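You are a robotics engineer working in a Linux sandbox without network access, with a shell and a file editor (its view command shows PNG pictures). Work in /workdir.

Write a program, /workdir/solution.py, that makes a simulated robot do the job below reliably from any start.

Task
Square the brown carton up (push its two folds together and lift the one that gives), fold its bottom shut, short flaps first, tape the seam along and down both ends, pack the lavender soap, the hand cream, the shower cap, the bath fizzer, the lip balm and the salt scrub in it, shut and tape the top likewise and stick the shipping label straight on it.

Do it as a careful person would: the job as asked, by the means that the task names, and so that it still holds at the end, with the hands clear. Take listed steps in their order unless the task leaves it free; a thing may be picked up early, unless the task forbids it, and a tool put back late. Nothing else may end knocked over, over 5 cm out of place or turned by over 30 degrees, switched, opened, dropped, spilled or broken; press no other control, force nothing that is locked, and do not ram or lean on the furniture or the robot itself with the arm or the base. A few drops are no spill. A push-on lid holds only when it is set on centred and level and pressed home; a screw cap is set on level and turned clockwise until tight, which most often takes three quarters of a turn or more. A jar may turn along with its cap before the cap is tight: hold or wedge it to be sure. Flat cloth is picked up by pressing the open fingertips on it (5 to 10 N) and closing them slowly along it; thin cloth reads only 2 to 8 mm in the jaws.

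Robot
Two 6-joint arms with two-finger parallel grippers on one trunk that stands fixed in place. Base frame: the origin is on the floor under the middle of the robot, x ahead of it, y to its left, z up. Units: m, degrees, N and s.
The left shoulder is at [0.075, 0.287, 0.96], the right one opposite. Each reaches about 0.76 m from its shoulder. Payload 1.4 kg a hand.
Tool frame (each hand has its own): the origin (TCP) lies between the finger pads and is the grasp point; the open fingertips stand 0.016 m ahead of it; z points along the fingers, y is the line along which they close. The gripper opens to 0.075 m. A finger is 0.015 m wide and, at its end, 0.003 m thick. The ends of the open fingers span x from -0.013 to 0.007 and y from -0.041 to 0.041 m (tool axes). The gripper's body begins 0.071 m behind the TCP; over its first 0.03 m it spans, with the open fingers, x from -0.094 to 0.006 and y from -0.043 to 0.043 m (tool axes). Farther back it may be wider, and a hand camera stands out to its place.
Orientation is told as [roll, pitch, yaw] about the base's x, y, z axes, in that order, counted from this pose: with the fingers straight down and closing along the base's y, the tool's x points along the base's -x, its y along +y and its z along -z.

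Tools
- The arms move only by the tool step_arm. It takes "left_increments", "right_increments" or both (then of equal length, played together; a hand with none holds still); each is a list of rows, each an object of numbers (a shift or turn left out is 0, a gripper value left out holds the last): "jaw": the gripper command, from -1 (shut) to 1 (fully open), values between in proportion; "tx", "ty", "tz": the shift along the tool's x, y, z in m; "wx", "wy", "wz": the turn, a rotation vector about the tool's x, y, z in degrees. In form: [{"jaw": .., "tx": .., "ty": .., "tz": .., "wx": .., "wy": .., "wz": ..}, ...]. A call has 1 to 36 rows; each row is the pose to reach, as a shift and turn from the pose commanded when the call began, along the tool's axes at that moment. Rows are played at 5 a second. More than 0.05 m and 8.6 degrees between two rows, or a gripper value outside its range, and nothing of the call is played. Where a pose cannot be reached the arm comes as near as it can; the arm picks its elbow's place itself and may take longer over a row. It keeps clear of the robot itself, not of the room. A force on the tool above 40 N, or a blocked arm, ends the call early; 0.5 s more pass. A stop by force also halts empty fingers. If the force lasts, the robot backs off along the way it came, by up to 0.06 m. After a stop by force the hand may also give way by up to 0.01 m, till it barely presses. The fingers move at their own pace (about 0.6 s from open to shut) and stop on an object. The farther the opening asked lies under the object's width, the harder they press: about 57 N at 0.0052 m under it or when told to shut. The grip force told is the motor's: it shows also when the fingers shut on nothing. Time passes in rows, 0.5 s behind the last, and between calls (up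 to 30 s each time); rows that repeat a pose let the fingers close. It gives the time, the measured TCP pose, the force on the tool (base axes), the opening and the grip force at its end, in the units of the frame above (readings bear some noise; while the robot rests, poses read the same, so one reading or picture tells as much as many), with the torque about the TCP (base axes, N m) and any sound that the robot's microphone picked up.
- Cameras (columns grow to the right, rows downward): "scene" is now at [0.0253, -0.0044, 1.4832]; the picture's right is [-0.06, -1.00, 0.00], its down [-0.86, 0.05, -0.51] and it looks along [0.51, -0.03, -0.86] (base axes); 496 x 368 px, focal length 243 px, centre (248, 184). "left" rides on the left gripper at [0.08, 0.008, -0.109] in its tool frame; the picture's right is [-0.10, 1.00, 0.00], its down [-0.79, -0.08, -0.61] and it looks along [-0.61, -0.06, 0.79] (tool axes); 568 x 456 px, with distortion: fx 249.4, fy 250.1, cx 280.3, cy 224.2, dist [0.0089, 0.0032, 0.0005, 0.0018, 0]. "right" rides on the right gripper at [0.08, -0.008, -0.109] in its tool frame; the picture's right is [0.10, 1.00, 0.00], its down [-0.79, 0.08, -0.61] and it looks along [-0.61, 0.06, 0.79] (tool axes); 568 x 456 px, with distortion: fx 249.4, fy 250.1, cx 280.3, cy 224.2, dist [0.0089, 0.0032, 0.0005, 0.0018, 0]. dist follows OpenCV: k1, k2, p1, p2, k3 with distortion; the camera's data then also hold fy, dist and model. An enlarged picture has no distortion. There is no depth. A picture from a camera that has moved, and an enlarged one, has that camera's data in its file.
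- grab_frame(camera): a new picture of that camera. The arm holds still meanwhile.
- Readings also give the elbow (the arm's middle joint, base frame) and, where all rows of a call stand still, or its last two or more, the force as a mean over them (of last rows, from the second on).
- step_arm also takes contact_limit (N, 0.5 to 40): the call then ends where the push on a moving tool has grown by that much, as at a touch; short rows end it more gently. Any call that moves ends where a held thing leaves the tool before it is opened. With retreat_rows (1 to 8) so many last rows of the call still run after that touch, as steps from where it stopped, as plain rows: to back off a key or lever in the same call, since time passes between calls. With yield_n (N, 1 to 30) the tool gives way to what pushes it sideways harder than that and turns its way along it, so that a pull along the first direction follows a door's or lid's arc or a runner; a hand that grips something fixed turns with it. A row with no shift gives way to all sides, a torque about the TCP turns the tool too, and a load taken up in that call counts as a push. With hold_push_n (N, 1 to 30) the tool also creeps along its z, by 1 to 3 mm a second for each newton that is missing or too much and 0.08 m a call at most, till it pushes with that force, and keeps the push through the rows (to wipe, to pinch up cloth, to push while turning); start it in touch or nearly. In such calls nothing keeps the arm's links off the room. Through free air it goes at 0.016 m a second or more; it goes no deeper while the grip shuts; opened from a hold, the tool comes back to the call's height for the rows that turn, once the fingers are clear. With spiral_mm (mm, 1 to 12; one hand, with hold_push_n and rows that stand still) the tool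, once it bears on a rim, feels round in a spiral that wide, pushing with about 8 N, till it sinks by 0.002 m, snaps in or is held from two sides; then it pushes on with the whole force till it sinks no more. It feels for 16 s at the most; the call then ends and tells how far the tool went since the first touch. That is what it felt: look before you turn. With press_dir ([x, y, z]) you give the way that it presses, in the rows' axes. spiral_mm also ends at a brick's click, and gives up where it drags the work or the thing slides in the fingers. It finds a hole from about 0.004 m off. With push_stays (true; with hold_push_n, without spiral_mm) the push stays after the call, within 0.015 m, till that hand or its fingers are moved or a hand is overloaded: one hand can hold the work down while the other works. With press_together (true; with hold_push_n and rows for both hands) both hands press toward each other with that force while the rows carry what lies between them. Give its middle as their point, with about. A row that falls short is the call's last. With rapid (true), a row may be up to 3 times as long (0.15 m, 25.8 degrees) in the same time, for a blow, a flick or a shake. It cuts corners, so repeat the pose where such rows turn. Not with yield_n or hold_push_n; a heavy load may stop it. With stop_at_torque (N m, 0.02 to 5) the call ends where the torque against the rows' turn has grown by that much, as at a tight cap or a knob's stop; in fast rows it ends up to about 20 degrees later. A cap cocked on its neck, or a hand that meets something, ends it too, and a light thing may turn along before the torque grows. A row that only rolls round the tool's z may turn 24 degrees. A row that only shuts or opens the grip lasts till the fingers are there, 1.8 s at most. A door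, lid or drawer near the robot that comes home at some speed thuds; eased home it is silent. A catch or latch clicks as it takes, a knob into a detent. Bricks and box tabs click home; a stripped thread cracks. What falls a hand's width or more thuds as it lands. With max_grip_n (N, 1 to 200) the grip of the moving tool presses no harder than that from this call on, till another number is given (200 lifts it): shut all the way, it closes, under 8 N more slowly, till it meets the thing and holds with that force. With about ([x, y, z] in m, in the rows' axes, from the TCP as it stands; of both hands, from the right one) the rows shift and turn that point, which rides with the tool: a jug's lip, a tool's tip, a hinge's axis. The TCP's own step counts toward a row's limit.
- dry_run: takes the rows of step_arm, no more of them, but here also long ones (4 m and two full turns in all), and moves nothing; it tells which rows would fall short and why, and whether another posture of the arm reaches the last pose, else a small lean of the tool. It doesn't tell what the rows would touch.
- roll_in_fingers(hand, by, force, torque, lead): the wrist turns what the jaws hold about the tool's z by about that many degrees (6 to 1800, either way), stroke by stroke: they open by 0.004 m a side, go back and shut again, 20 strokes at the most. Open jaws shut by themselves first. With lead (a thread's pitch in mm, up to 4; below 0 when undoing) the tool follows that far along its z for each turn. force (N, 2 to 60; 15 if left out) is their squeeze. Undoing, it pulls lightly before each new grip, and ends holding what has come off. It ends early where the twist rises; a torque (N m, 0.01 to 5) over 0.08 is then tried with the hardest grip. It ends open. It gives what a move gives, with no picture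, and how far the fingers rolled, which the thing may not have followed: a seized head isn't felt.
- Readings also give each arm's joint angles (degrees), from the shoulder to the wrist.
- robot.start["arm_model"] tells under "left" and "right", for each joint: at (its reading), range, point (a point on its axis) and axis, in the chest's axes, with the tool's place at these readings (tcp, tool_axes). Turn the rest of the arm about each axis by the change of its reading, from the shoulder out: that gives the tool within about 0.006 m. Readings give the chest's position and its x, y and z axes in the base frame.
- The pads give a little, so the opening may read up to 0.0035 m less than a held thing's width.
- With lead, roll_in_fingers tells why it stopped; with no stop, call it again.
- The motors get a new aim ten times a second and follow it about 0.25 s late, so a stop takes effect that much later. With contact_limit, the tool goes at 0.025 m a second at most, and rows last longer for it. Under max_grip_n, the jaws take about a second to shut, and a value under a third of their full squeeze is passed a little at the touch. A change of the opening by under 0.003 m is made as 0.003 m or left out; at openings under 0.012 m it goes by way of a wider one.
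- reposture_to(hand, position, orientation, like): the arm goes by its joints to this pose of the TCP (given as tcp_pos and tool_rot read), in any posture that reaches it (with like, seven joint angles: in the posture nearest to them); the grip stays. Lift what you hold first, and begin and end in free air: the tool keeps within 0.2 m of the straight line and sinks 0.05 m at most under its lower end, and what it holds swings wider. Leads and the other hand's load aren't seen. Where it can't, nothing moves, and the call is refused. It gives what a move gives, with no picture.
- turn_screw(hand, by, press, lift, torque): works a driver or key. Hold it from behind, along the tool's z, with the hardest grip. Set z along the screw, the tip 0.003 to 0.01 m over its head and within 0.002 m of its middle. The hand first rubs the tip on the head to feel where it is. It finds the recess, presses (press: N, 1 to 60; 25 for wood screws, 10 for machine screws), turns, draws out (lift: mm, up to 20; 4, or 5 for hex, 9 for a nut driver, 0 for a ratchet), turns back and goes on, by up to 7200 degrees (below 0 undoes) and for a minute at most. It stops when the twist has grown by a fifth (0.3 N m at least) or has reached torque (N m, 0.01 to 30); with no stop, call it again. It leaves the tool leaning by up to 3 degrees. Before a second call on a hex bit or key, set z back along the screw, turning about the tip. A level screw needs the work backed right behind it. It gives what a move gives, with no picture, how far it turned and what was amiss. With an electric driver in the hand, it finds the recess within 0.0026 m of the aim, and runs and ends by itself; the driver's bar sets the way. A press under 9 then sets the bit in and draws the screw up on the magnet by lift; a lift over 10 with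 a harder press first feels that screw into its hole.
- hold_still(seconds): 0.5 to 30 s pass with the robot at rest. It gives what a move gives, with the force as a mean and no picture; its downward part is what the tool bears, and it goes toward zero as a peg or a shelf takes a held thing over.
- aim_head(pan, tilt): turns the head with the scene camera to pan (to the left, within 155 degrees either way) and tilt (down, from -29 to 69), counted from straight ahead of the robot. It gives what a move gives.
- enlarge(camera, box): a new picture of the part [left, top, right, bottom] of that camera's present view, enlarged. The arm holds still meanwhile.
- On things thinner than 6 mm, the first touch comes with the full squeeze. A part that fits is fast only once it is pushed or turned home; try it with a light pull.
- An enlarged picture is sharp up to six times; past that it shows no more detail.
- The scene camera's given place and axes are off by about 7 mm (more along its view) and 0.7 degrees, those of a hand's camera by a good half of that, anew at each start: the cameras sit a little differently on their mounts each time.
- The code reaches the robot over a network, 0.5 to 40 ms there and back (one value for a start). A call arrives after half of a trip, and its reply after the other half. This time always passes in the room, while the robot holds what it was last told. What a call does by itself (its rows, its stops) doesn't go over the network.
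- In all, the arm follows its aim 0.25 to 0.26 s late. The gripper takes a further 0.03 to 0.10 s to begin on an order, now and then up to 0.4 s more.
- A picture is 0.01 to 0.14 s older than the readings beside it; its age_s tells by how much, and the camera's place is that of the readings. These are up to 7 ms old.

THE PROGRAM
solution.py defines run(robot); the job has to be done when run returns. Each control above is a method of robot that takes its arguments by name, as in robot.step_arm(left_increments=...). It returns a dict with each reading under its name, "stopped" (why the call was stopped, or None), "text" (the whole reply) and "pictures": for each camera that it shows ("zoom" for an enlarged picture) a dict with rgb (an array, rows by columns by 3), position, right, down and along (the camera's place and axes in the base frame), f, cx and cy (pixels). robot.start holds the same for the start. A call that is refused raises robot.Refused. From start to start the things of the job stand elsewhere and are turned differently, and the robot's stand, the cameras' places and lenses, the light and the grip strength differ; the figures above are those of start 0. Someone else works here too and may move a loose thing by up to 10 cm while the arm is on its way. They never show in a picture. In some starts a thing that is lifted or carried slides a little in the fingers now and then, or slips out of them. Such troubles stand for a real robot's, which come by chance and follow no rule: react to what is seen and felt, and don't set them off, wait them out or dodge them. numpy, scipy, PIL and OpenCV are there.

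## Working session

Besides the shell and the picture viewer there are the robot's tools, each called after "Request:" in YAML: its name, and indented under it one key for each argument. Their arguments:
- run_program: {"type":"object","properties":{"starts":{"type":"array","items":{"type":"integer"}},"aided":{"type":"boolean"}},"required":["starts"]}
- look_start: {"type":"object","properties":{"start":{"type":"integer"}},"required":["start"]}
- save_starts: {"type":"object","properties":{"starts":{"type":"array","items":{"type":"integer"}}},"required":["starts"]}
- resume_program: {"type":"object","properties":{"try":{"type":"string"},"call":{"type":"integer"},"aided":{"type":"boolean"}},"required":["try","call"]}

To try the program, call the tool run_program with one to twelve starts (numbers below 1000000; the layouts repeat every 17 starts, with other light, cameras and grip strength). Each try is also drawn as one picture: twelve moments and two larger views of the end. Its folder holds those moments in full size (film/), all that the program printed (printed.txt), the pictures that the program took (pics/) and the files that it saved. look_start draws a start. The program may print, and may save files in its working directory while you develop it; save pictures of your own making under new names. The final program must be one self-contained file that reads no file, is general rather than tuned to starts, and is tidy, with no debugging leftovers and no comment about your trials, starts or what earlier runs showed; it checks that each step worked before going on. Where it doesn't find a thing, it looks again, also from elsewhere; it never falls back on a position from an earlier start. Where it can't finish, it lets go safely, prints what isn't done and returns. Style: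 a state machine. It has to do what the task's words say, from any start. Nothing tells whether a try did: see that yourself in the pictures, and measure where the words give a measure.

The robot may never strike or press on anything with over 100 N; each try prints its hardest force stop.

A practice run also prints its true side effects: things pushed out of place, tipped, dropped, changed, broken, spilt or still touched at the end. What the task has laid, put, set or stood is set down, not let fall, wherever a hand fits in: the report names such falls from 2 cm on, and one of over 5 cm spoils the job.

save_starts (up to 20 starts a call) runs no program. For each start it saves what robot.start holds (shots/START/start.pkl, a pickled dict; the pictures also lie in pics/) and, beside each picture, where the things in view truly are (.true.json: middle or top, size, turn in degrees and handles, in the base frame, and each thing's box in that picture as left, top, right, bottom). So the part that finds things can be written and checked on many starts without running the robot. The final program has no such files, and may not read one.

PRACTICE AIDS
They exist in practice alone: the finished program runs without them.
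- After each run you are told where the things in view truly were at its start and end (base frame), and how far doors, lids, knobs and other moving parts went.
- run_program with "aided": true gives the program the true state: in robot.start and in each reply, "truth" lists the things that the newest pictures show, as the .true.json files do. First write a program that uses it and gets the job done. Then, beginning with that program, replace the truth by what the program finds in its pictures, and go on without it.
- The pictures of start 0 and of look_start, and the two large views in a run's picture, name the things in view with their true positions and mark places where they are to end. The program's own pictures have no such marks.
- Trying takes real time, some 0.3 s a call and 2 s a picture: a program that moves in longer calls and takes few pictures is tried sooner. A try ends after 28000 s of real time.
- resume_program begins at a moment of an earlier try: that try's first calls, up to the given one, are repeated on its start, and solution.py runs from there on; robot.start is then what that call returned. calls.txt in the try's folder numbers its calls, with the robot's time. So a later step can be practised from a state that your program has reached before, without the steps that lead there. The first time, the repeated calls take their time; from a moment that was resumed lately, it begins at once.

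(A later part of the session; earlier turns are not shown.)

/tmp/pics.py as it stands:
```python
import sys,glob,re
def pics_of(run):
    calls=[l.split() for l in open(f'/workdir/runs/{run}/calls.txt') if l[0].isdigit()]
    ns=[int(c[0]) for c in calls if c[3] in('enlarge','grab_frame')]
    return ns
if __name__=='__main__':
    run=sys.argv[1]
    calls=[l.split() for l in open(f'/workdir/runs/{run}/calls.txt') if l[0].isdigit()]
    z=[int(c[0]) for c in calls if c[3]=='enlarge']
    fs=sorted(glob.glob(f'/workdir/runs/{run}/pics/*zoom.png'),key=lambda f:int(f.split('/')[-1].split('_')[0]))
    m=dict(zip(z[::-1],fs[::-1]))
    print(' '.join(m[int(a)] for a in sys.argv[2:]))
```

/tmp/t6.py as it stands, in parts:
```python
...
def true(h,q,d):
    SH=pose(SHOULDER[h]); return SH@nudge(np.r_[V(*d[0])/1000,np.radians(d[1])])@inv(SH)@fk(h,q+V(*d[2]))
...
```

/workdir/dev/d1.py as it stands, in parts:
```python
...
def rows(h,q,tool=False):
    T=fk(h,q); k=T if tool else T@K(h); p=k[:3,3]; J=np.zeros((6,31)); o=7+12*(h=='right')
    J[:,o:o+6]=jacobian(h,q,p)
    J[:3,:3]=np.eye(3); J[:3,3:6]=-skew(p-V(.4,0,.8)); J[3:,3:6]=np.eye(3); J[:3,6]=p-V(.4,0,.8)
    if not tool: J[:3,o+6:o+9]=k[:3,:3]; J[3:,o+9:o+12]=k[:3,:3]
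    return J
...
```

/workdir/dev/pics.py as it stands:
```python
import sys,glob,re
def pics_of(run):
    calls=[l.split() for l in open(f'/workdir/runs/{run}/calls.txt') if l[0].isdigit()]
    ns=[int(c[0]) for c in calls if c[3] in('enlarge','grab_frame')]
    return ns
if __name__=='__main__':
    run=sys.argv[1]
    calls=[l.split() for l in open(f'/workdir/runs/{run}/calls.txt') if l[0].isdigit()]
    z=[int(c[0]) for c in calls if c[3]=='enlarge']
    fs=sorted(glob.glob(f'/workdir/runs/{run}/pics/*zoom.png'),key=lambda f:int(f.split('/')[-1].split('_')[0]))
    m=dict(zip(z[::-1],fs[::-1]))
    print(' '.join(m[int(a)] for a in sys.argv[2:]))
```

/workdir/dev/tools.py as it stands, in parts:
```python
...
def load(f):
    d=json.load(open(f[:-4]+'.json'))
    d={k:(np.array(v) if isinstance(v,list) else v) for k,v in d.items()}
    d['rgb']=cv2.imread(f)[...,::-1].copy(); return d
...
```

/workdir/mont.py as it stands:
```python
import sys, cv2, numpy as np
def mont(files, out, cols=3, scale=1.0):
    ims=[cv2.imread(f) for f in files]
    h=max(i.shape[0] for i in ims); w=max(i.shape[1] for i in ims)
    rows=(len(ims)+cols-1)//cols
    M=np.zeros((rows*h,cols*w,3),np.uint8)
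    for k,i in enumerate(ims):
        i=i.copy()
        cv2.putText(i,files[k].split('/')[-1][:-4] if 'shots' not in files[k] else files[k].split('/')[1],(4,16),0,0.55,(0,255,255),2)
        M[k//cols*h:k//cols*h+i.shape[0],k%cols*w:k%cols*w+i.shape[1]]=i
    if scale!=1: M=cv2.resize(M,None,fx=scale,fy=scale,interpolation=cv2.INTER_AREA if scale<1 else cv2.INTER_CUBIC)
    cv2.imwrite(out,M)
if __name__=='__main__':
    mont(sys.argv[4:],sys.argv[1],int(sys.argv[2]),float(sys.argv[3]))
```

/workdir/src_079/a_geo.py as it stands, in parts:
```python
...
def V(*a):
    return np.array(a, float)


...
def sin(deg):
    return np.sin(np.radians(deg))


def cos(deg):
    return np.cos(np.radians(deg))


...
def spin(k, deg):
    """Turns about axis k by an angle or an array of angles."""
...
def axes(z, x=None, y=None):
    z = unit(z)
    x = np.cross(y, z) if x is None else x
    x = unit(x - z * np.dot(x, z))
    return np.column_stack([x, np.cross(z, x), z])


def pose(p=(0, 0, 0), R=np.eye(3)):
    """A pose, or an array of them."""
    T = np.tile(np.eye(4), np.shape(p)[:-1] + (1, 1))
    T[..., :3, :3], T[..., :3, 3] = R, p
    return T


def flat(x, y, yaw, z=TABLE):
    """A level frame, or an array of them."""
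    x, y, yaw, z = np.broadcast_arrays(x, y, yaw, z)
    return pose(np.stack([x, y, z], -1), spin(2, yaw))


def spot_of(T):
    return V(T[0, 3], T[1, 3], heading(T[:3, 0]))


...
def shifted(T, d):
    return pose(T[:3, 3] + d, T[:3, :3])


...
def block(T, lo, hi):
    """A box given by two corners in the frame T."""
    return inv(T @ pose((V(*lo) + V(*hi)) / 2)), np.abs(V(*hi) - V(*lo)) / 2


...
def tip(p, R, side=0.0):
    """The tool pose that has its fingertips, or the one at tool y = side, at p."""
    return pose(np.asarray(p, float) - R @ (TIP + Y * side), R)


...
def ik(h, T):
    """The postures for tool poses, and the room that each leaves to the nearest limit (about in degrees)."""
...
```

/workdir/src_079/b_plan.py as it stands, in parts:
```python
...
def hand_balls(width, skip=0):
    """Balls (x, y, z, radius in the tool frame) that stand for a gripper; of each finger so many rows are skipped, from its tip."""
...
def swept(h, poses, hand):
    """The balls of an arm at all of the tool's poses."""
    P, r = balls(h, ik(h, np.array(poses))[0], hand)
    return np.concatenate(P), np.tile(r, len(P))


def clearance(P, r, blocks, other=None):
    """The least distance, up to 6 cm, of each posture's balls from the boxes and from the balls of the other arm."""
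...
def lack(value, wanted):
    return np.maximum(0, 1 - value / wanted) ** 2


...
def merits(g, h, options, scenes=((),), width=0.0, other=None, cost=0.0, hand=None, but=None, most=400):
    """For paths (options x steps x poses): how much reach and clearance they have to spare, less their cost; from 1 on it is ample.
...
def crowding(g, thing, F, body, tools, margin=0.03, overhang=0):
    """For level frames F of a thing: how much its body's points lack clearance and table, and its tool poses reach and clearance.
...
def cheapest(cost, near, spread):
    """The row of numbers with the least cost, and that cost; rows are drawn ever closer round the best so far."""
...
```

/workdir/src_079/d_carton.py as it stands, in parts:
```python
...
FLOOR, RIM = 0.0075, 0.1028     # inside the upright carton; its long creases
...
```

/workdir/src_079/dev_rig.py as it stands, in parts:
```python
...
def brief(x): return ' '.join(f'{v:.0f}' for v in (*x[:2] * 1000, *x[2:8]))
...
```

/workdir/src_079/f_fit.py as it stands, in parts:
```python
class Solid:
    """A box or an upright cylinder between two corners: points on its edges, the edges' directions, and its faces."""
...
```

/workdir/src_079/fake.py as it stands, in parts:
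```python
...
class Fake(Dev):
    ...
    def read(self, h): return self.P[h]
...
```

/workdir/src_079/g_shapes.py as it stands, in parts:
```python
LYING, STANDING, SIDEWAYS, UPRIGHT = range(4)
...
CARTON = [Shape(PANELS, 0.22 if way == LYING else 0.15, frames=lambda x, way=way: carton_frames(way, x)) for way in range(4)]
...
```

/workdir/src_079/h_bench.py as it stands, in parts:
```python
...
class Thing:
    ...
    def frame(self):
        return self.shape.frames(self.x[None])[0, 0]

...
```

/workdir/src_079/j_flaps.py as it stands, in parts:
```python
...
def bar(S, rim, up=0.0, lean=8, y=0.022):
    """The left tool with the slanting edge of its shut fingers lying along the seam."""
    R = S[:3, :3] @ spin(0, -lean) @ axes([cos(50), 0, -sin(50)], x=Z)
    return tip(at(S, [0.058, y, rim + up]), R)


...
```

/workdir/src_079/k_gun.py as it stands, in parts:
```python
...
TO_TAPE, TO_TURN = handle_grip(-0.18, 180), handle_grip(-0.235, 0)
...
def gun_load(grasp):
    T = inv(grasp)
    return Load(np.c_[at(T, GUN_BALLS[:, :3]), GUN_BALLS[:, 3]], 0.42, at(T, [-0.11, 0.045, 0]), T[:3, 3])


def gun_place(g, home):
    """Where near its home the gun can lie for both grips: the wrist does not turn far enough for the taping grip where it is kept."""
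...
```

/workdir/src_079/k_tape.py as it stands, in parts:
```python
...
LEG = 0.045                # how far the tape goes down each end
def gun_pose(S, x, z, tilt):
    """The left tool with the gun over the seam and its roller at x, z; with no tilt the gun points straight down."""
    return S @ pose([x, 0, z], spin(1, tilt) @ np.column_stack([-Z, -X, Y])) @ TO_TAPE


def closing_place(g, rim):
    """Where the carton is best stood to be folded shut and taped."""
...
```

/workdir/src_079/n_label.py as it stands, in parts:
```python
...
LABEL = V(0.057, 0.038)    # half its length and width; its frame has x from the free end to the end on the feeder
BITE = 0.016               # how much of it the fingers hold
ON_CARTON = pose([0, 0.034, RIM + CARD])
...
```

```bash
cd /workdir; for s in 3 4 7; do echo "--- $s"; awk '/== peel/,0' runs/079_start$s/log.txt | cut -c1-230 | head -24; done
```

```text
--- 3
== peel call 909 t 1210 cpu 178
   choose peel_label left 0 room 21 clear -1 apart 60
      [911] see label feeder: 540 332 8 r0.79 n165 | true 543 332 8
   call 916 | stopped in row 3 (left hand): the force on the tool passed its limit at 49 N (the readings are from after the stop); the commanded pose is now the measured one
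TROUBLE peel stopped in row 3 (left hand): the force on the tool passed its limit at 49 N (the readings are from after the stop); the commanded pose is now the measured one
[916]  l [506 327 827] e[0 0 0] 0d F[-1  1 -2] w0 | r [ 297 -329  984] e[-3  1  0] 0d F[1 0 0] w0
   choose back_off left 2 room 32 clear 20 apart 60
      [921] see label feeder: 541 332 8 r0.48 n205 | true 100 618 150
      [922] see label feeder: 541 332 8 r0.46 n410 | true 100 618 150
      [923] see carton: 418 95 39 90 90 90 90 90 r0.53 n271 | true 415 92 40 90 nan nan nan nan
      [924] see carton: 419 95 40 90 90 90 90 90 r0.53 n542 | true 415 92 40 90 nan nan nan nan
      [925] see tray: 349 -218 9 r0.80 n165 
      [926] see leaflet: 725 163 -11 r0.88 n215 
      [927] see tape gun: 381 512 -51 r0.83 n276 | true 381 512 -51
== peel call 927 t 1230 cpu 183
   choose peel_label left 0 room 22 clear 0 apart 60
      [929] see label feeder: 552 334 8 r0.40 n173 | true 460 351 34
      [930] see label feeder: 541 333 8 r0.37 n302 | true 461 351 34
TROUBLE peel the label feeder is not seen where it should be
[930]  l [449 320 815] e[-2  1  1] 0d F[ 1  0 -1] w26 | r [  98 -621  981] e[-2 -1 -3] 0d F[ 1 -2  0] w0
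   choose back_off left 17 room 22 clear 31 apart 60
      [934] see label feeder: 541 331 8 r0.46 n205 | true 103 622 149
      [935] see label feeder: 541 332 8 r0.45 n410 | true 110 627 149
      [936] see carton: 417 95 39 90 90 90 90 90 r0.53 n271 | true 415 92 40 90 nan nan nan nan
--- 4
== peel call 932 t 1223 cpu 158
   choose peel_label left 2 room 44 clear -10 apart 60
      [934] see label feeder: 541 186 10 r0.66 n167 | true 536 187 9
      [935] see label feeder: 538 189 10 r0.43 n290 | true 536 187 9
   call 941 | stopped in row 2 (left hand): the force on the tool passed its limit at 51 N (the readings are from after the stop); the commanded pose is now the measured one
TROUBLE peel stopped in row 2 (left hand): the force on the tool passed its limit at 51 N (the readings are from after the stop); the commanded pose is now the measured one
[941]  l [500 156 821] e[0 0 0] 0d F[ 3 -2 -8] w26 | r [ 299 -329  982] e[-1  1 -2] 1d F[0 0 0] w0
   choose back_off left 17 room 55 clear 8 apart 60
   call 944 | left hand out of reach, approached as far as the arm can: row 21 (row 21: joint 4 at its end (1 is at the shoulder); short by 0.01 m and 3.0 degrees)
      [946] see label feeder: 536 189 9 r0.92 n201 | true 536 187 10
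      [947] see carton: 427 3 31 90 90 90 90 90 r0.34 n272 | true 441 -18 30 90 nan nan nan nan
      [948] see carton: 444 -15 30 90 90 90 90 90 r0.51 n546 | true 441 -18 30 90 nan nan nan nan
      [949] see tray: 350 -331 90 r0.71 n165 
      [950] see leaflet: 720 14 -4 r0.84 n240 
      [951] see tape gun: 439 399 -58 r0.83 n275 
== peel call 951 t 1244 cpu 163
   choose peel_label left 0 room 40 clear -0 apart 60
      [953] see label feeder: 537 189 10 r0.82 n157 | true 536 187 10
[958] label l [-38   3  90] e[ 3  3 16] 4d F[ 13   2 -12] w0
      [959] snap 441 -18 30 90 90 90 nan 90
      [961] snap 441 -18 30 90 90 90 90 90
   label 561 172 9 78 near 537 189 10 [ 0.56 87.  ] 0.62 [ 0.436  0.017 29.   ]
== label call 963 t 1264 cpu 164
      [965] see carton: 444 -16 30 90 90 90 90 90 r0.65 n129 | true 441 -18 30 90 90 90 90 90
--- 7
== peel call 880 t 1152 cpu 163
   choose peel_label left 0 room 31 clear 29 apart 60
      [882] see label feeder: 646 268 -3 r0.72 n164 | true 651 266 -3
[886] label l [-33   1  89] e[ 8  1 15] 3d F[ 6  1 -6] w0
      [887] snap 422 7 35 90 90 90 nan nan
      [889] snap 422 7 35 90 90 90 nan 90
   label 669 281 -3 78 near 646 268 -3 [ 0.62 94.  ] 0.6 [ 0.418  0.039 35.   ]
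== label call 891 t 1165 cpu 164
      [893] see carton: 423 6 31 90 90 90 90 90 r0.58 n117 | true 422 7 35 90 90 90 90 90
      [898] snap 422 6 35 90 90 90 90 90
[902] laid l [-39   2  16] e[4 2 7] 2d F[ 1  3 -5] w0
      [903] snap 421 7 35 90 90 90 90 90
   call 905 | left hand out of reach, approached as far as the arm can: row 10 (row 10: joint 4 at its end (1 is at the shoulder); short by 0.006 m and 0.0 degrees)
      [906] snap 420 7 35 90 nan 90 90 90
== rub call 906 t 1178 cpu 165
      [910] see carton: 423 7 35 90 90 90 90 90 r0.51 n273 | true 420 7 35 90 90 90 90 90
      [911] see carton: 423 8 34 90 90 90 90 90 r0.50 n546 | true 420 7 35 90 90 90 90 90
   label 408 35 35 106 near 403 35 35 [ 0.98 94.  ] 2.43 [ 0.408  0.035 35.   ]
   choose rub_label left 2 room 29 clear 60 apart 60
   choose rub_label left 2 room 29 clear 60 apart 60
   choose holding_pose right 1393 room 37 clear 20 apart 30
      [914] see carton: 423 8 35 90 90 90 90 90 r0.50 n270 | true 420 7 35 90 90 90 90 90
      [915] see carton: 423 8 35 90 90 90 90 90 r0.48 n540 | true 420 7 35 90 90 90 90 90
[925] rubbed l [-49   1   6] e[1 1 6] 1d F[-4 -3 -4] w16 | r [  0 -86   1] e[-7  3 -3] 2d F[  4   4 -26] w0
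```

```bash
cd /workdir; cat src/fake.py; cat src/all.sh; ls shots | head -30; python3 - <<'E'
import json,glob
for s in range(17):
    T=json.load(open(glob.glob(f'/workdir/shots/{s}/pics/*scene*.true.json')[0]))
    T=T if isinstance(T,list) else T.get('things',T)
    for t in T:
        if 'label' in t['name']: print(s,{k:v for k,v in t.items() if k!='box'})
E
```

```text
exec(open('/workdir/src/lib.py').read())
LAY = pickle.load(open('/workdir/dev/lay2.pkl', 'rb'))
import re
LINES = {}
for f_ in sorted(glob.glob('/workdir/src/[a-z]_*.py'))[::-1]:
    ls = open(f_).read().split('\n')
    for n_ in re.findall(r'def (\w+)', '\n'.join(ls)): LINES[n_] = lambda n, ls=ls: ls[n - 1].strip()[2:42] if n <= len(ls) else ''
class FakeRobot:
    class Refused(Exception): pass
    start = {'t': 0}
class Fake(Dev):
    snaps = False
    def __init__(self, k, verbose=False):
        self.w = dict.fromkeys(HANDS, .075); self.P = dict(PARK); self.notes = []; self.state = ''; self.k = k; self.t = 0
        Eyes.__init__ = lambda s, g: None; Dev.__init__(self, FakeRobot); self.sent = dict(PARK); self.aim = dict(PARK)
        L = LAY[k]; self.carton.x[:3] = L['carton'][:3]
        for t, n in ((self.gun, 'gun'), (self.feeder, 'feeder'), (self.tray, 'tray'), (self.leaflet, 'leaflet')): t.x = V(*L[n][:3])
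        self.gun.x = spot_of(flat(*self.gun.x) @ pose(ROLL))
        G = pickle.load(open('/workdir/dev/goods.pkl', 'rb'))[k]
        for t in self.goods: t.x = V(*G[t.name], 0, 0, 0)
        self.things = self.everything() + self.goods; self.edge = V(np.clip(L['leaflet'][0] - .58, .19, .27), self.gun.x[1] + .075, TRAY.points(self.tray.x[None])[0][0, :, 1].min())
        for t in self.things: t.lost = False
        self.eyes.mount = {h: pose([.08, .008 * s, -.109], axes([-.61, -.06 * s, .79], x=V(-.1 * s, 1, 0))) for h, s in SIDE.items()}; self.eyes.hand = lambda h: log('   cam', mm(at(inv(self.carton.frame), (self.P[h] @ self.eyes.mount[h])[:3, 3])))
    def read(self, h): return self.P[h]
    def tcp(self, h): return self.P[h]
    def joints(self, h): return ik(h, self.P[h])[0]
    def command(self, h, T): return T
    def learn(self, *a): pass
    def width(self, h): return self.w[h]
    def force(self, h): return self.push[h]
    def look(self, thing, hand=None, hidden=False): thing.before = []
    def enter(self, job, state):
        self.flush(); self.state = state + ('^' if self.carton.way == UPRIGHT else ''); self.worst = {}; log('==', self.state, brief(self.carton.x))
        if state in self.stop_at: raise SystemExit
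    def flush(self):
        if self.state:
            bad = [f'{k} {v[0]:.0f}@{v[1]}' for k, v in self.worst.items() if v[0] < {'room': 3, 'clear': 4, 'apart': 15}[k.split()[1]]]
            if bad: self.notes.append(f'{self.state}: ' + ', '.join(bad))
    def show(self, *a, **k): pass
    def touch(self, h, way, force=3, step=0): self.P[h] = self.aim[h] = self.sent[h] = shifted(self.aim[h], Z * max(way[2] * .75, TABLE - tip_of(self.aim[h])[2])); return False
    def send(self, rows, width, options):
        f = sys._getframe(1)
        while f.f_code.co_name in ('send', 'move', '<genexpr>', 'follow', 'swing', 'grip', 'settle', 'roll', 'hover', 'press', 'land', 'step_down'): f = f.f_back
        where = f'{f.f_code.co_name}:{f.f_back.f_code.co_name}' if f.f_code.co_name == 'travel' else f.f_code.co_name
        for h in width:
            self.w[h] = width[h] or {'pinch': .0035, 'stand_up': .0035, 'grip_gun': .018, 'pick': self.goods and self.goods[0].size[1]}.get(where, 0)
        self.t += .5 + .2 * len(next(iter(rows.values())))
        for h, R in rows.items(): self.P[h] = self.sent[h] = self.aim[h] = R[-1][0]
        for h, R in rows.items():
            Q, room = ik(h, np.array([T for T, _ in R])); b = balls(h, Q, np.r_[hand_balls(self.w[h]), self.load[h].balls])
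            but = [self.carton] + {'take_gun': [self.gun], 'grip_gun': [self.gun], 'put_back': [self.gun], 'pick': self.goods[:1] + [self.tray], 'peel_label': [self.feeder]}.get(where, [])
            vals = [('room', room.min(), ''), ('apart', 1000 * clearance(*b, [], self.body(OTHER[h])).min() if len(rows) == 1 else 1000 * clearance(b[0][-1:], b[1], [], self.body(OTHER[h])).min(), '')]
            vals += [('clear', 1000 * clearance(*b, t.blocks()).min(), '/' + t.name) for t in self.things if t not in but] + [('clear', 1000 * clearance(*b, FIXED[:3]).min(), '/robot')]
            for n, v, tag in vals: self.worst[h[0] + ' ' + n] = min(self.worst.get(h[0] + ' ' + n, (99, '')), (v, where + tag + ' «' + LINES.get(f.f_code.co_name, lambda n: '')(f.f_lineno) + '»'))
        self.heard += 'rip' + 'snap' * ('whole' in f.f_locals)
        if self.load['left'].mass > .4 and 'left' in rows: self.high = max(getattr(self, 'high', 0), max(at(T, self.load['left'].middle)[2] for T, _ in rows['left']))
def tape_holds(g):
    S = g.carton.frame; g.look_from('left', at(S, (.1135, 0, g.carton.rim - .014)), S[:3, :3] @ V(-1, 0, -0.7), 0.2); return True
def gun_slip(g): return np.eye(4)
def find_label(g, F, reach): return F if reach[2] > 10 else None
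def dry(k, verbose=False, stop=()):
    global log
    log = print if verbose else lambda *a: LOG.append(' '.join(map(str, a))); LOG.clear()
    g = Fake(k); g.stop_at = stop; job = Job(g); job.done |= {'calibrate', 'survey'}; job.gun_home = g.gun.x; t0 = time.time()
    try: job.run()
    except SystemExit: pass
    g.flush(); places = [l for l in LOG if l.startswith(('== square', '== overbend', '== far_flap', '== pack', 'TROUBLE'))]
    print(f'--- {k} robot {g.t:.0f}s cpu {time.time() - t0:.0f}s high {getattr(g, "high", 0):.2f}', *dict.fromkeys(' '.join(l.split()[1:5]) if l[0] == '=' else l for l in places), sep=' | ')
    for n in dict.fromkeys(g.notes): print('   ', n)
    return g
LOG = []
if __name__ == '__main__':
    for k in sys.argv[1].split(','): dry(int(k), 'v' in sys.argv[2:], sys.argv[2:])
#!/bin/bash
cd /workdir/src; export OMP_NUM_THREADS=1 OPENBLAS_NUM_THREADS=1
(timeout 570 python3 fake.py ${1:-0,1,2,3,4,5,6,7} $3 > /tmp/a.txt 2>&1 &  timeout 570 python3 fake.py ${2:-8,9,10,11,12,13,14,15,16} $3 > /tmp/b.txt 2>&1; wait); cat /tmp/a.txt /tmp/b.txt | grep -v -E 'job is done|^Trouble' | sed -e 's/«[^»]*»//g' -e 's/ robot [0-9]*s cpu [0-9]*s//' | cut -c1-200
0
1
10
11
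12
13
14
15
16
2
3
4
5
6
7
8
9
1 {'name': 'shipping label', 'centre': [0.645, 0.304, 0.815], 'size': [0.076, 0.114, 0.0], 'yaw': -96.0, 'tilt': 0, 'foot_top_z': [0.814, 0.816]}
2 {'name': 'shipping label', 'centre': [0.593, 0.422, 0.815], 'size': [0.076, 0.114, 0.0], 'yaw': -98.0, 'tilt': 0, 'foot_top_z': [0.814, 0.816]}
3 {'name': 'shipping label', 'centre': [0.543, 0.332, 0.815], 'size': [0.076, 0.114, 0.0], 'yaw': -82.0, 'tilt': 0, 'foot_top_z': [0.814, 0.816]}
4 {'name': 'shipping label', 'centre': [0.536, 0.187, 0.815], 'size': [0.076, 0.114, 0.0], 'yaw': -80.0, 'tilt': 0, 'foot_top_z': [0.814, 0.816]}
5 {'name': 'shipping label', 'centre': [0.637, 0.308, 0.815], 'size': [0.076, 0.114, 0.0], 'yaw': -78.0, 'tilt': 0, 'foot_top_z': [0.814, 0.816]}
6 {'name': 'shipping label', 'centre': [0.64, 0.229, 0.815], 'size': [0.076, 0.114, 0.0], 'yaw': -69.0, 'tilt': 0, 'foot_top_z': [0.814, 0.816]}
7 {'name': 'shipping label', 'centre': [0.651, 0.266, 0.815], 'size': [0.076, 0.114, 0.0], 'yaw': -93.0, 'tilt': 0, 'foot_top_z': [0.814, 0.816]}
8 {'name': 'shipping label', 'centre': [0.605, 0.296, 0.815], 'size': [0.076, 0.114, 0.0], 'yaw': -93.0, 'tilt': 0, 'foot_top_z': [0.814, 0.816]}
9 {'name': 'shipping label', 'centre': [0.543, 0.267, 0.815], 'size': [0.076, 0.114, 0.0], 'yaw': -98.0, 'tilt': 0, 'foot_top_z': [0.814, 0.816]}
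10 {'name': 'shipping label', 'centre': [0.603, 0.25, 0.815], 'size': [0.076, 0.114, 0.0], 'yaw': -94.0, 'tilt': 0, 'foot_top_z': [0.814, 0.816]}
11 {'name': 'shipping label', 'centre': [0.589, 0.221, 0.815], 'size': [0.076, 0.114, 0.0], 'yaw': -99.0, 'tilt': 0, 'foot_top_z': [0.814, 0.816]}
12 {'name': 'shipping label', 'centre': [0.64, 0.334, 0.815], 'size': [0.076, 0.114, 0.0], 'yaw': -99.0, 'tilt': 0, 'foot_top_z': [0.814, 0.816]}
13 {'name': 'shipping label', 'centre': [0.588, 0.37, 0.815], 'size': [0.076, 0.114, 0.0], 'yaw': -93.0, 'tilt': 0, 'foot_top_z': [0.814, 0.816]}
14 {'name': 'shipping label', 'centre': [0.636, 0.352, 0.815], 'size': [0.076, 0.114, 0.0], 'yaw': -94.0, 'tilt': 0, 'foot_top_z': [0.814, 0.816]}
15 {'name': 'shipping label', 'centre': [0.489, 0.355, 0.815], 'size': [0.076, 0.114, 0.0], 'yaw': -90.0, 'tilt': 0, 'foot_top_z': [0.814, 0.816]}
16 {'name': 'shipping label', 'centre': [0.643, 0.271, 0.815], 'size': [0.076, 0.114, 0.0], 'yaw': -85.0, 'tilt': 0, 'foot_top_z': [0.814, 0.816]}
```

```bash
cd /workdir/src; cat > /tmp/pl.py <<'E'
import sys; sys.argv=['x','']; 
src=open('/workdir/src/fake.py').read().split("if __name__")[0]; exec(src)
log=lambda *a:None
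def label_tool(x, z, pitch=36, flip=1):
    return tip([x, 0, z], axes([cos(pitch), 0, -sin(pitch)], y=flip*Z))
for k in range(17):
    g=Fake(k); g.things=[t for t in g.things if t not in g.goods]
    g.gun.x=gun_place(g,g.gun.x)
    g.carton.shape=CARTON[UPRIGHT]; g.carton.x[3:]=90
    g.carton.x[:3]=spot_of(closing_place(g,RIM)); out=[]
    for flip in (1,-1):
      for pitch in (36,45):
        F,T=g.feeder.frame@pose(.076*Z),label_tool(BITE-LABEL[0],-.002,pitch,flip)
        P=[F@shifted(T,V(x,0,z)) for x,z in ((-0.04, 0), (0, 0), (-0.02, 0.03), (-0.05, 0.06), (-0.08, 0.1))]
        merits(g,'left',[P],width=.026,but=g.feeder); a=g.spared
        free=.1; L=[g.carton.frame@ON_CARTON@label_tool(x,z,pitch,flip) for x,z in ((-.016,.108),(-.016,.068),(-.042,.009),(-.07,.011),(-.095,.05))]
        merits(g,'left',[L],[[block(g.carton.frame,(-.115,-.08,0),(.115,.08,RIM-.02))]]); b=g.spared
        out.append(f'{a[0][0]:3.0f}/{a[1][0]*1000:3.0f} {b[0][0]:3.0f}/{b[1][0]*1000:3.0f}')
    print(k,brief(g.carton.x[:3]),'|',brief(g.feeder.x),'|',' | '.join(out))
E
python3 /tmp/pl.py
```

```text
0 429 12 34 | 653 327 1 |  30/ 37   4/ 40 |  31/ 39   9/ 43 |  33/ 21 -57/ 40 |  34/ 26 -62/ 43
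1 407 15 33 | 645 304 -6 |  26/ 22   6/ 34 |  25/ 27  11/ 43 |  37/ 15 -55/ 29 |  39/ 20 -60/ 40
2 403 66 34 | 593 422 -8 |   8/ 31  15/ 31 |   6/ 37  19/ 43 |  50/ 19 -58/ 27 |  54/ 27 -60/ 35
3 406 84 37 | 543 332 8 |  23/  6  15/ 33 |  31/  6  19/ 43 |  20/ 33 -57/ 29 |  28/ 45 -61/ 38
4 408 -5 31 | 536 187 10 |  40/-14   3/ 34 |  46/-10   8/ 43 |   2/ 29 -55/ 28 |  -0/ 46 -60/ 40
5 429 11 34 | 637 308 12 |  42/ 40   4/ 40 |  44/ 45   8/ 43 |  20/ 22 -57/ 40 |  19/ 30 -62/ 43
6 427 7 34 | 640 229 21 |  44/-11   4/ 40 |  36/  4   8/ 43 |  -1/ 24 -57/ 40 |  -3/ 30 -62/ 43
7 429 11 34 | 651 266 -3 |  32/ 39   4/ 40 |  33/ 40   8/ 43 |  31/ 30 -57/ 40 |  32/ 41 -62/ 43
8 407 15 33 | 605 296 -3 |  30/ 46   6/ 34 |  30/ 52  11/ 43 |  34/ 22 -55/ 29 |  35/ 30 -60/ 40
9 407 15 33 | 543 267 -8 |  20/ 52   6/ 34 |  28/ 54  11/ 43 |  23/ 25 -55/ 29 |  31/ 32 -60/ 40
10 407 15 33 | 603 250 -4 |  33/ 24   6/ 34 |  34/ 23  11/ 43 |  31/ 19 -55/ 29 |  31/ 25 -60/ 40
11 407 15 33 | 589 221 -9 |  31/ -0   6/ 34 |  32/  3  11/ 43 |  31/ 24 -55/ 29 |  33/ 34 -60/ 40
12 407 70 36 | 640 334 -9 |  19/ 31  13/ 33 |  18/ 34  17/ 43 |  43/ 18 -56/ 29 |  45/ 22 -62/ 39
13 407 52 35 | 588 370 -3 |  21/ 45  11/ 33 |  20/ 47  16/ 43 |  37/ 21 -56/ 29 |  44/ 28 -62/ 39
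14 407 38 34 | 636 352 -4 |  23/ 35   9/ 33 |  22/ 37  14/ 43 |  40/ 22 -55/ 29 |  41/ 26 -61/ 40
15 422 57 37 | 489 355 0 |   8/ 33   9/ 40 |  15/ 35  14/ 43 |  14/ 19 -56/ 40 |  21/ 24 -61/ 43
16 429 12 34 | 643 271 5 |  39/ 22   4/ 40 |  40/ 26   9/ 43 |  24/ 23 -57/ 40 |  24/ 33 -62/ 43
```

```bash
cd /workdir/src; cat > /tmp/pl.py <<'E'
import sys; sys.argv=['x','']; 
src=open('/workdir/src/fake.py').read().split("if __name__")[0]; exec(src)
log=lambda *a:None
def way(g,pitch):
    F,T=g.feeder.frame@pose(.076*Z),label_tool(BITE-LABEL[0],-.002,pitch)
    return [F@shifted(T,V(x,0,z)) for x,z in ((-0.024, 0), (0, 0))]
def place(g, rim, k):
    near, O = V(0.39, 0.02, 32), pose()
    gun = np.r_[hand_balls(0.02), gun_load(TO_TAPE).balls]
    tools = [('left', [gun_pose(O, x, rim + z, tilt)], gun) for x, z, tilt in ((-0.145, -LEG, 0), (-0.11, 0.02, 0), (0.13, -LEG, 62), (0.16, -LEG, 33))]
    tools += [('left', [bar(O, rim, up)], hand_balls(0)) for up in (0, 0.05)]
    body = Solid((-0.115, -0.08, 0), (0.115, 0.08, 0.075), step=0.025).points
    P,r=swept('left',way(g,44),hand_balls(.028))
    def cost(rows):
        c=V(*[clearance(P[None],r,[block(flat(*row),(-.115,-.08,0),(.115,.08,rim+.005))])[0] for row in rows])
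        return crowding(g, g.carton, flat(*rows.T), body, tools) + (((rows - near) / (0.07, 0.1, 14)) ** 2).sum(1)+k*lack(c,.015)
    return cheapest(cost, near, (0.025, 0.035, 5))
for k in (3,4,6,10,11,16):
    g=Fake(k); g.things=[t for t in g.things if t not in g.goods]
    g.gun.x=gun_place(g,g.gun.x)
    g.carton.shape=CARTON[UPRIGHT]; g.carton.x[3:]=90
    for w in (0,1):
      g.carton.x[:3],c=place(g,RIM,w); out=[]
      for pitch in (36,44,52):
        merits(g,'left',[way(g,pitch)],width=.028,but=g.feeder); a=g.spared
        L=[g.carton.frame@ON_CARTON@label_tool(x,z,pitch) for x,z in ((-.016,.108),(-.016,.068),(-.042,.009),(-.07,.011),(-.095,.05))]
        b=ik('left',np.array(L))[1]
        out.append(f'{a[0][0]:3.0f}/{a[1][0]*1000:3.0f} {b.round()}')
      print(k,brief(g.carton.x[:3]),round(c,2),'|',' | '.join(out))
print(ik('left',np.array(L))[0].round())
E
python3 /tmp/pl.py
```

```text
3 406 84 37 0.86 |  27/  6 [21. 29. 34. 27. 15.] |  33/  6 [21. 29. 36. 31. 19.] |  39/ 11 [20. 28. 37. 32. 21.]
3 407 78 34 1.0 |  27/ 16 [25. 33. 34. 31. 18.] |  33/ 15 [24. 32. 39. 34. 22.] |  39/ 18 [22. 30. 39. 35. 23.]
4 408 -5 31 0.13 |  43/-13 [10. 18. 21. 16.  3.] |  48/ -9 [10. 19. 22. 20.  8.] |  55/ -7 [ 9. 18. 23. 21. 11.]
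4 410 -56 29 0.72 |  43/ 16 [ -4.   6.   8.   4. -18.] |  48/ 15 [-5.  6.  9.  7. -8.] |  55/ 17 [-12.   5.   9.   8.  -3.]
6 427 7 34 0.32 |  44/ -0 [10. 18. 20. 16.  4.] |  37/ 12 [10. 18. 21. 19.  8.] |  29/ 25 [ 8. 16. 21. 20. 11.]
6 426 -11 32 0.39 |  44/  9 [ 8. 15. 17. 14.  1.] |  37/ 19 [ 7. 14. 18. 15.  5.] |  29/ 32 [ 5. 13. 18. 16.  8.]
10 407 15 33 0.08 |  33/ 20 [13. 21. 25. 18.  6.] |  34/ 20 [13. 21. 27. 22. 10.] |  34/ 23 [12. 20. 27. 24. 13.]
10 407 15 33 0.08 |  33/ 20 [13. 21. 25. 18.  6.] |  34/ 20 [13. 21. 27. 22. 10.] |  34/ 23 [12. 20. 27. 24. 13.]
11 407 15 33 0.08 |  32/ -0 [13. 21. 25. 18.  6.] |  32/  2 [13. 21. 27. 22. 10.] |  33/  9 [12. 20. 27. 24. 13.]
11 407 -3 31 0.13 |  32/ 19 [11. 19. 22. 17.  4.] |  32/ 19 [11. 19. 23. 21.  9.] |  33/ 22 [ 9. 18. 24. 22. 11.]
16 429 12 34 0.35 |  39/ 25 [11. 19. 21. 17.  4.] |  40/ 31 [11. 18. 22. 20.  9.] |  41/ 40 [ 9. 17. 22. 20. 11.]
16 429 12 34 0.35 |  39/ 25 [11. 19. 21. 17.  4.] |  40/ 31 [11. 18. 22. 20.  9.] |  41/ 40 [ 9. 17. 22. 20. 11.]
[[ 54.  43.  56.  79. 128.  -3.]
 [ 54.  43.  65.  70. 128.  -3.]
 [ 57.  47.  72.  62. 128.   1.]
 [ 61.  48.  70.  66. 128.   6.]
 [ 64.  48.  61.  77. 128.  10.]]
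```

```bash
cd /workdir/src; cat > /tmp/pl.py <<'E'
import sys; sys.argv=['x','']; 
src=open('/workdir/src/fake.py').read().split("if __name__")[0]; exec(src)
log=lambda *a:None
def label_tool(x, z, pitch=36, swing=0):
    return tip([x, 0, z], axes([cos(pitch), 0, -sin(pitch)], y=Z) @ spin(1, -swing))
print(label_tool(0,0,36,20)[:3,2])
for k in range(17):
    g=Fake(k); g.things=[t for t in g.things if t not in g.goods]
    g.gun.x=gun_place(g,g.gun.x)
    g.carton.shape=CARTON[UPRIGHT]; g.carton.x[3:]=90
    g.carton.x[:3]=spot_of(closing_place(g,RIM)); out=[]
    for pitch,swing in ((36,0),(36,15),(36,30),(42,15),(42,30),(42,40)):
        F,T=g.feeder.frame@pose(.076*Z),label_tool(BITE-LABEL[0],-.002,pitch,swing)
        P=[F@shifted(T,V(x,0,z)) for x,z in ((-0.035, 0), (0, 0), (-0.02, 0.03), (-0.05, 0.06), (-0.08, 0.1))]
        merits(g,'left',[P],width=.026,but=g.feeder); a=g.spared
        free=.1; L=[g.carton.frame@ON_CARTON@label_tool(x,z,pitch,swing) for x,z in ((-.016,.108),(-.016,.068),(-.042,.009),(-.07,.011),(-.095,.05))]
        merits(g,'left',[L],[[block(g.carton.frame,(-.115,-.08,0),(.115,.08,RIM-.02))]]); b=g.spared
        out.append(f'{a[0][0]:3.0f}/{a[1][0]*1000:3.0f} {b[0][0]:3.0f}')
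    print(f'{k:2}',' | '.join(out))
E
python3 /tmp/pl.py
```

```text
[ 0.7602 -0.342  -0.5523]
 0  30/ 37   4 |  26/ 31  33 |  19/ 22  32 |  25/ 33  36 |  18/ 26  40 |  11/ 20  35
 1  26/ 23   6 |  20/ 19  29 |  11/ 16  14 |  19/ 24  39 |  10/ 20  24 |  -0/ 17  14
 2   8/ 32  15 |  -4/ 25  27 | -25/ 20  12 |  -5/ 31  39 | -24/ 26  21 | -41/ 22  11
 3  23/  6  15 |  19/ 34  33 |  20/ 42  17 |  26/ 34  39 |  24/ 49  26 |  17/ 45  15
 4  41/-14   3 |  30/ -2  27 |  21/ 27  13 |  33/  5  36 |  26/ 30  23 |  23/ 28  14
 5  42/ 42   4 |  37/ 40  33 |  34/ 27  32 |  38/ 41  36 |  34/ 33  40 |  31/ 26  35
 6  44/ -8   4 |  51/ -3  33 |  44/  4  30 |  53/  9  36 |  49/ 15  40 |  44/ 20  33
 7  32/ 39   4 |  28/ 44  33 |  22/ 31  32 |  28/ 53  36 |  21/ 40  40 |  15/ 34  35
 8  30/ 47   6 |  24/ 36  29 |  16/ 26  14 |  24/ 41  39 |  15/ 32  24 |   6/ 27  14
 9  20/ 52   6 |  21/ 49  29 |   9/ 32  14 |  21/ 51  39 |   8/ 40  24 |  -4/ 30  14
10  33/ 22   6 |  29/ 27  29 |  22/ 21  14 |  29/ 29  39 |  21/ 22  24 |  14/ 19  14
11  31/ -0   6 |  27/ 27  29 |  19/ 30  14 |  27/ 28  39 |  18/ 39  24 |  10/ 32  14
12  19/ 31  13 |  12/ 26  33 |  -1/ 19  17 |  10/ 28  39 |  -2/ 23  26 | -15/ 18  16
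13  21/ 46  11 |  13/ 37  31 |  -1/ 27  16 |  12/ 40  39 |  -2/ 30  25 | -16/ 24  15
14  23/ 35   9 |  16/ 29  30 |   5/ 22  15 |  15/ 30  39 |   4/ 24  25 |  -7/ 20  15
15   9/ 32   9 |  11/ 26  33 |  -5/ 19  30 |  13/ 27  39 |  -5/ 21  39 | -23/ 18  31
16  39/ 23   4 |  34/ 41  33 |  31/ 32  32 |  35/ 44  36 |  31/ 40  40 |  27/ 32  35
```

```bash
cd /workdir; sed -n '236,262p' runs/079_start12/log.txt | cut -c1-170; echo ...; awk '/== pack call 600/,/== near_flap call 684/' runs/079_start12/log.txt | cut -c1-170; cat runs/079_start12/printed.txt | head; grep -v "^ *$" runs/079_start12/calls.txt | sed -n '600,632p' | cut -c1-150
```

```text
   choose look_from left 352 room 20 clear 40 apart 60
   tape [0.5  0.48 0.48 0.47 0.45 0.45 0.46 0.47 0.46 0.45 0.46 0.45] [1.03 1.03 1.02 1.05 1.06 1.05 1.06 1.08 1.07 1.05 1.08 1.08]
   tape [0.51 0.44 0.45] [1.17 1.19 1.17]
   tape [0.47 0.49 0.53] [1.16 1.19 1.16]
== tip_over call 420 t 545 cpu 85
   clasp left 450 85 11 0 0.66 15 10
   clasp right 450 85 11 0 0.62 17 13
      [423] see carton: 426 66 38 88 90 90 90 90 r0.56 n346 | true 424 66 38 88 nan 90 90 90
[426] 0 l [-46  79  -3] e[-4  3 -3] 2d F[ -1 -18   1] w50 | r [-47 -78  -1] e[ 2 -3  0] 1d F[-2 18  2] w50
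[427] 1 l [-44  78  -1] e[-3  2 -1] 1d F[  2 -17  -2] w50 | r [-45 -79  -2] e[ 4 -4 -1] 2d F[-2 18  2] w50
      [428] snap 434 70 29 88 nan 90 90 90
[429] 2 l [-41  78  -3] e[ 1  2 -3] 2d F[  4 -14  -1] w50 | r [-46 -78  -1] e[ 4 -3  0] 1d F[-3 16  2] w50
[430] 3 l [-41  80  -5] e[ 0  4 -5] 2d F[  4 -12  -1] w50 | r [-48 -78   0] e[ 2 -2  1] 1d F[-2 15  3] w50
      [434] see carton: 448 84 11 89 90 90 90 90 r0.47 n310 (100) (-14) | true 446 84 11 88 90 90 90 90
      [435] see carton: 448 84 11 89 90 90 90 90 r0.46 n618 (187) (191) | true 446 84 11 88 90 90 90 90
   clasp left 450 85 11 90 0.49 7 19
   clasp right 450 85 11 90 1.02 15 16
      [438] see carton: 448 84 11 88 90 90 90 90 r0.46 n307 | true 446 84 11 88 90 90 90 90
      [439] see carton: 445 97 18 83 90 90 90 90 r0.32 n624 | true 446 84 11 88 90 90 90 90
TROUBLE tip_over the carton is not seen where it should be
[439]  l [424 181 863] e[1 1 0] 1d F[ 0  0 -2] w50 | r [462 -16 863] e[ 2 -3  1] 1d F[ 1  0 -2] w50
   choose back_off left 18 room 8 clear 22 apart 60
   choose back_off right 19 room 22 clear 21 apart 60
      [444] see label feeder: 638 333 -9 r0.88 n184 | true 640 334 -9
      [445] see carton: 447 84 11 88 90 90 90 90 r0.47 n308 | true 448 85 11 90 nan nan nan nan
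      [446] see carton: 447 84 11 90 90 90 90 90 r0.46 n628 | true 448 85 11 90 nan nan nan nan
      [447] see tray: 408 -256 -23 r0.84 n165 
...
== pack call 600 t 802 cpu 130
   choose pick right 133 room 14 clear 18 apart 60
bath fizzer (90.0, 0, 3)
      [602] see bath fizzer: 504 -204 -26 0 0 0 r0.89 n72 | true 505 -206 -26
[605] grip r [-1  1 -7] e[-1  1 -3] 0d F[ 0 -1  1] w41
   squeeze 31.9
      [607] see carton: 377 24 10 90 -4 6 -0 -3 r0.59 n471 | true 373 24 10 90 -4 nan nan -3
   choose way_in right 21 room 12 clear 7 apart 60
   way (25, 0) [14. 14. 12. 15. 25.]
      [609] see carton: 374 24 10 90 95 7 2 -4 r0.64 n246 | true 373 24 10 90 -4 6 0 -3
[615] over r [-75 -31  69] e[0 0 0] 1d F[-3 -2  0] w40
   call 620 | the right forearm leant on something, up to 5 N
   call 621 | the right forearm leant on something, up to 7 N
[621] down r [-71 -27  41] e[4 3 7] 1d F[ 0  1 -5] w40
      [622] snap 373 24 10 90 nan nan 0 -3
   above slot 13
   call 623 | the right forearm leant on something, up to 7 N
   call 624 | the right forearm leant on something, up to 6 N
== pack call 625 t 832 cpu 134
   choose pick right 1994 room 32 clear 6 apart 60
lip balm (270.0, 0, 5)
      [627] see lip balm: 479 -285 0 0 0 0 r0.74 n56 | true 479 -287 -23
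[630] grip r [-2  0 -9] e[-2  1 -1] 0d F[ 0  1 -5] w39
   squeeze 27.8
      [632] see carton: 377 24 10 90 -3 4 0 -3 r0.59 n489 | true 373 24 10 90 -4 nan nan -3
   choose way_in right 11 room 7 clear 8 apart 60
   way (10, 0.04) [ 8. 10.  8.  7. 12.]
      [634] see carton: 375 24 10 90 -3 5 -0 -4 r0.59 n326 | true 373 24 10 90 -4 4 0 -3
[642] over r [  8 -27  69] e[-1  0  0] 0d F[-1 -1 -2] w39
[648] down r [  8 -28  42] e[-1  0  4] 0d F[-2 -1 -7] w39
      [649] snap 373 24 10 90 nan nan nan -3
   above slot 1
== pack call 652 t 867 cpu 139
   choose pick right 1752 room 32 clear 17 apart 60
salt scrub (285.0, 0, -5)
      [654] see salt scrub: 435 -357 0 0 0 0 r0.88 n63 | true 436 -357 -23
[657] grip r [ 1  1 -5] e[ 1  1 -1] 0d F[ 2  0 -2] w46
   squeeze 28.0
      [659] see carton: 376 24 10 90 -4 5 0 -3 r0.61 n489 | true 373 24 10 90 nan nan nan -3
   choose way_in right 17 room 27 clear 12 apart 60
   way (20, 0) [28. 28. 27. 27. 29.]
      [661] see carton: 375 24 10 90 -4 5 1 -4 r0.63 n307 | true 373 24 10 90 -4 4 0 -3
[669] over r [-69  30  80] e[0 1 0] 0d F[2 1 0] w46
[677] down r [-76  31  41] e[-8  3 10] 2d F[-1  1 -6] w46
      [678] snap 373 24 10 90 nan 4 -2 nan
   above slot 15
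      [684] see carton: 378 24 10 90 -3 4 -3 -3 r0.60 n495 | true 373 24 10 90 -4 4 -1 -3
== near_flap call 684 t 908 cpu 145
Trouble with tipping the carton over: the carton is not seen where it should be
Trouble with packing: stopped in row 3 (right hand): the force on the tool passed its limit at 44 N (the readings are from after the stop); the commanded pose is now the measured one
Trouble with folding the second short flap: the flap is caught
Trouble with folding the second short flap: the flap is caught
Trouble with folding the second short flap: the flap is caught
Not done: folding the second short flap, and all that comes after it.
600 802.2 s step_arm
601 805.3 s step_arm
602 805.3 s grab_frame
603 806.8 s step_arm
604 807.9 s step_arm
605 809.8 s step_arm
606 811.2 s step_arm
607 811.2 s enlarge
608 815.8 s step_arm
609 815.8 s enlarge
610 817.9 s step_arm
611 819.1 s step_arm
612 820.3 s step_arm
613 821.4 s step_arm
614 822.3 s step_arm
615 823.1 s step_arm
616 823.8 s step_arm
617 824.5 s step_arm
618 825.3 s step_arm
619 826.0 s step_arm
620 826.7 s step_arm
621 827.4 s step_arm
622 827.5 s enlarge
623 828.8 s step_arm
624 831.5 s step_arm
625 832.5 s step_arm
626 836.9 s step_arm
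627 836.9 s grab_frame
628 838.5 s step_arm
629 839.6 s step_arm
630 841.6 s step_arm
631 842.9 s step_arm
632 842.9 s enlarge
```

```bash
cd /workdir; F=$(python3 dev/pics.py 079_start12 622 678 684 704); echo $F; python3 mont.py pics/m.png 2 1 $F
```

```text
/workdir/runs/079_start12/pics/674_zoom.png /workdir/runs/079_start12/pics/731_zoom.png /workdir/runs/079_start12/pics/738_zoom.png /workdir/runs/079_start12/pics/758_zoom.png
```

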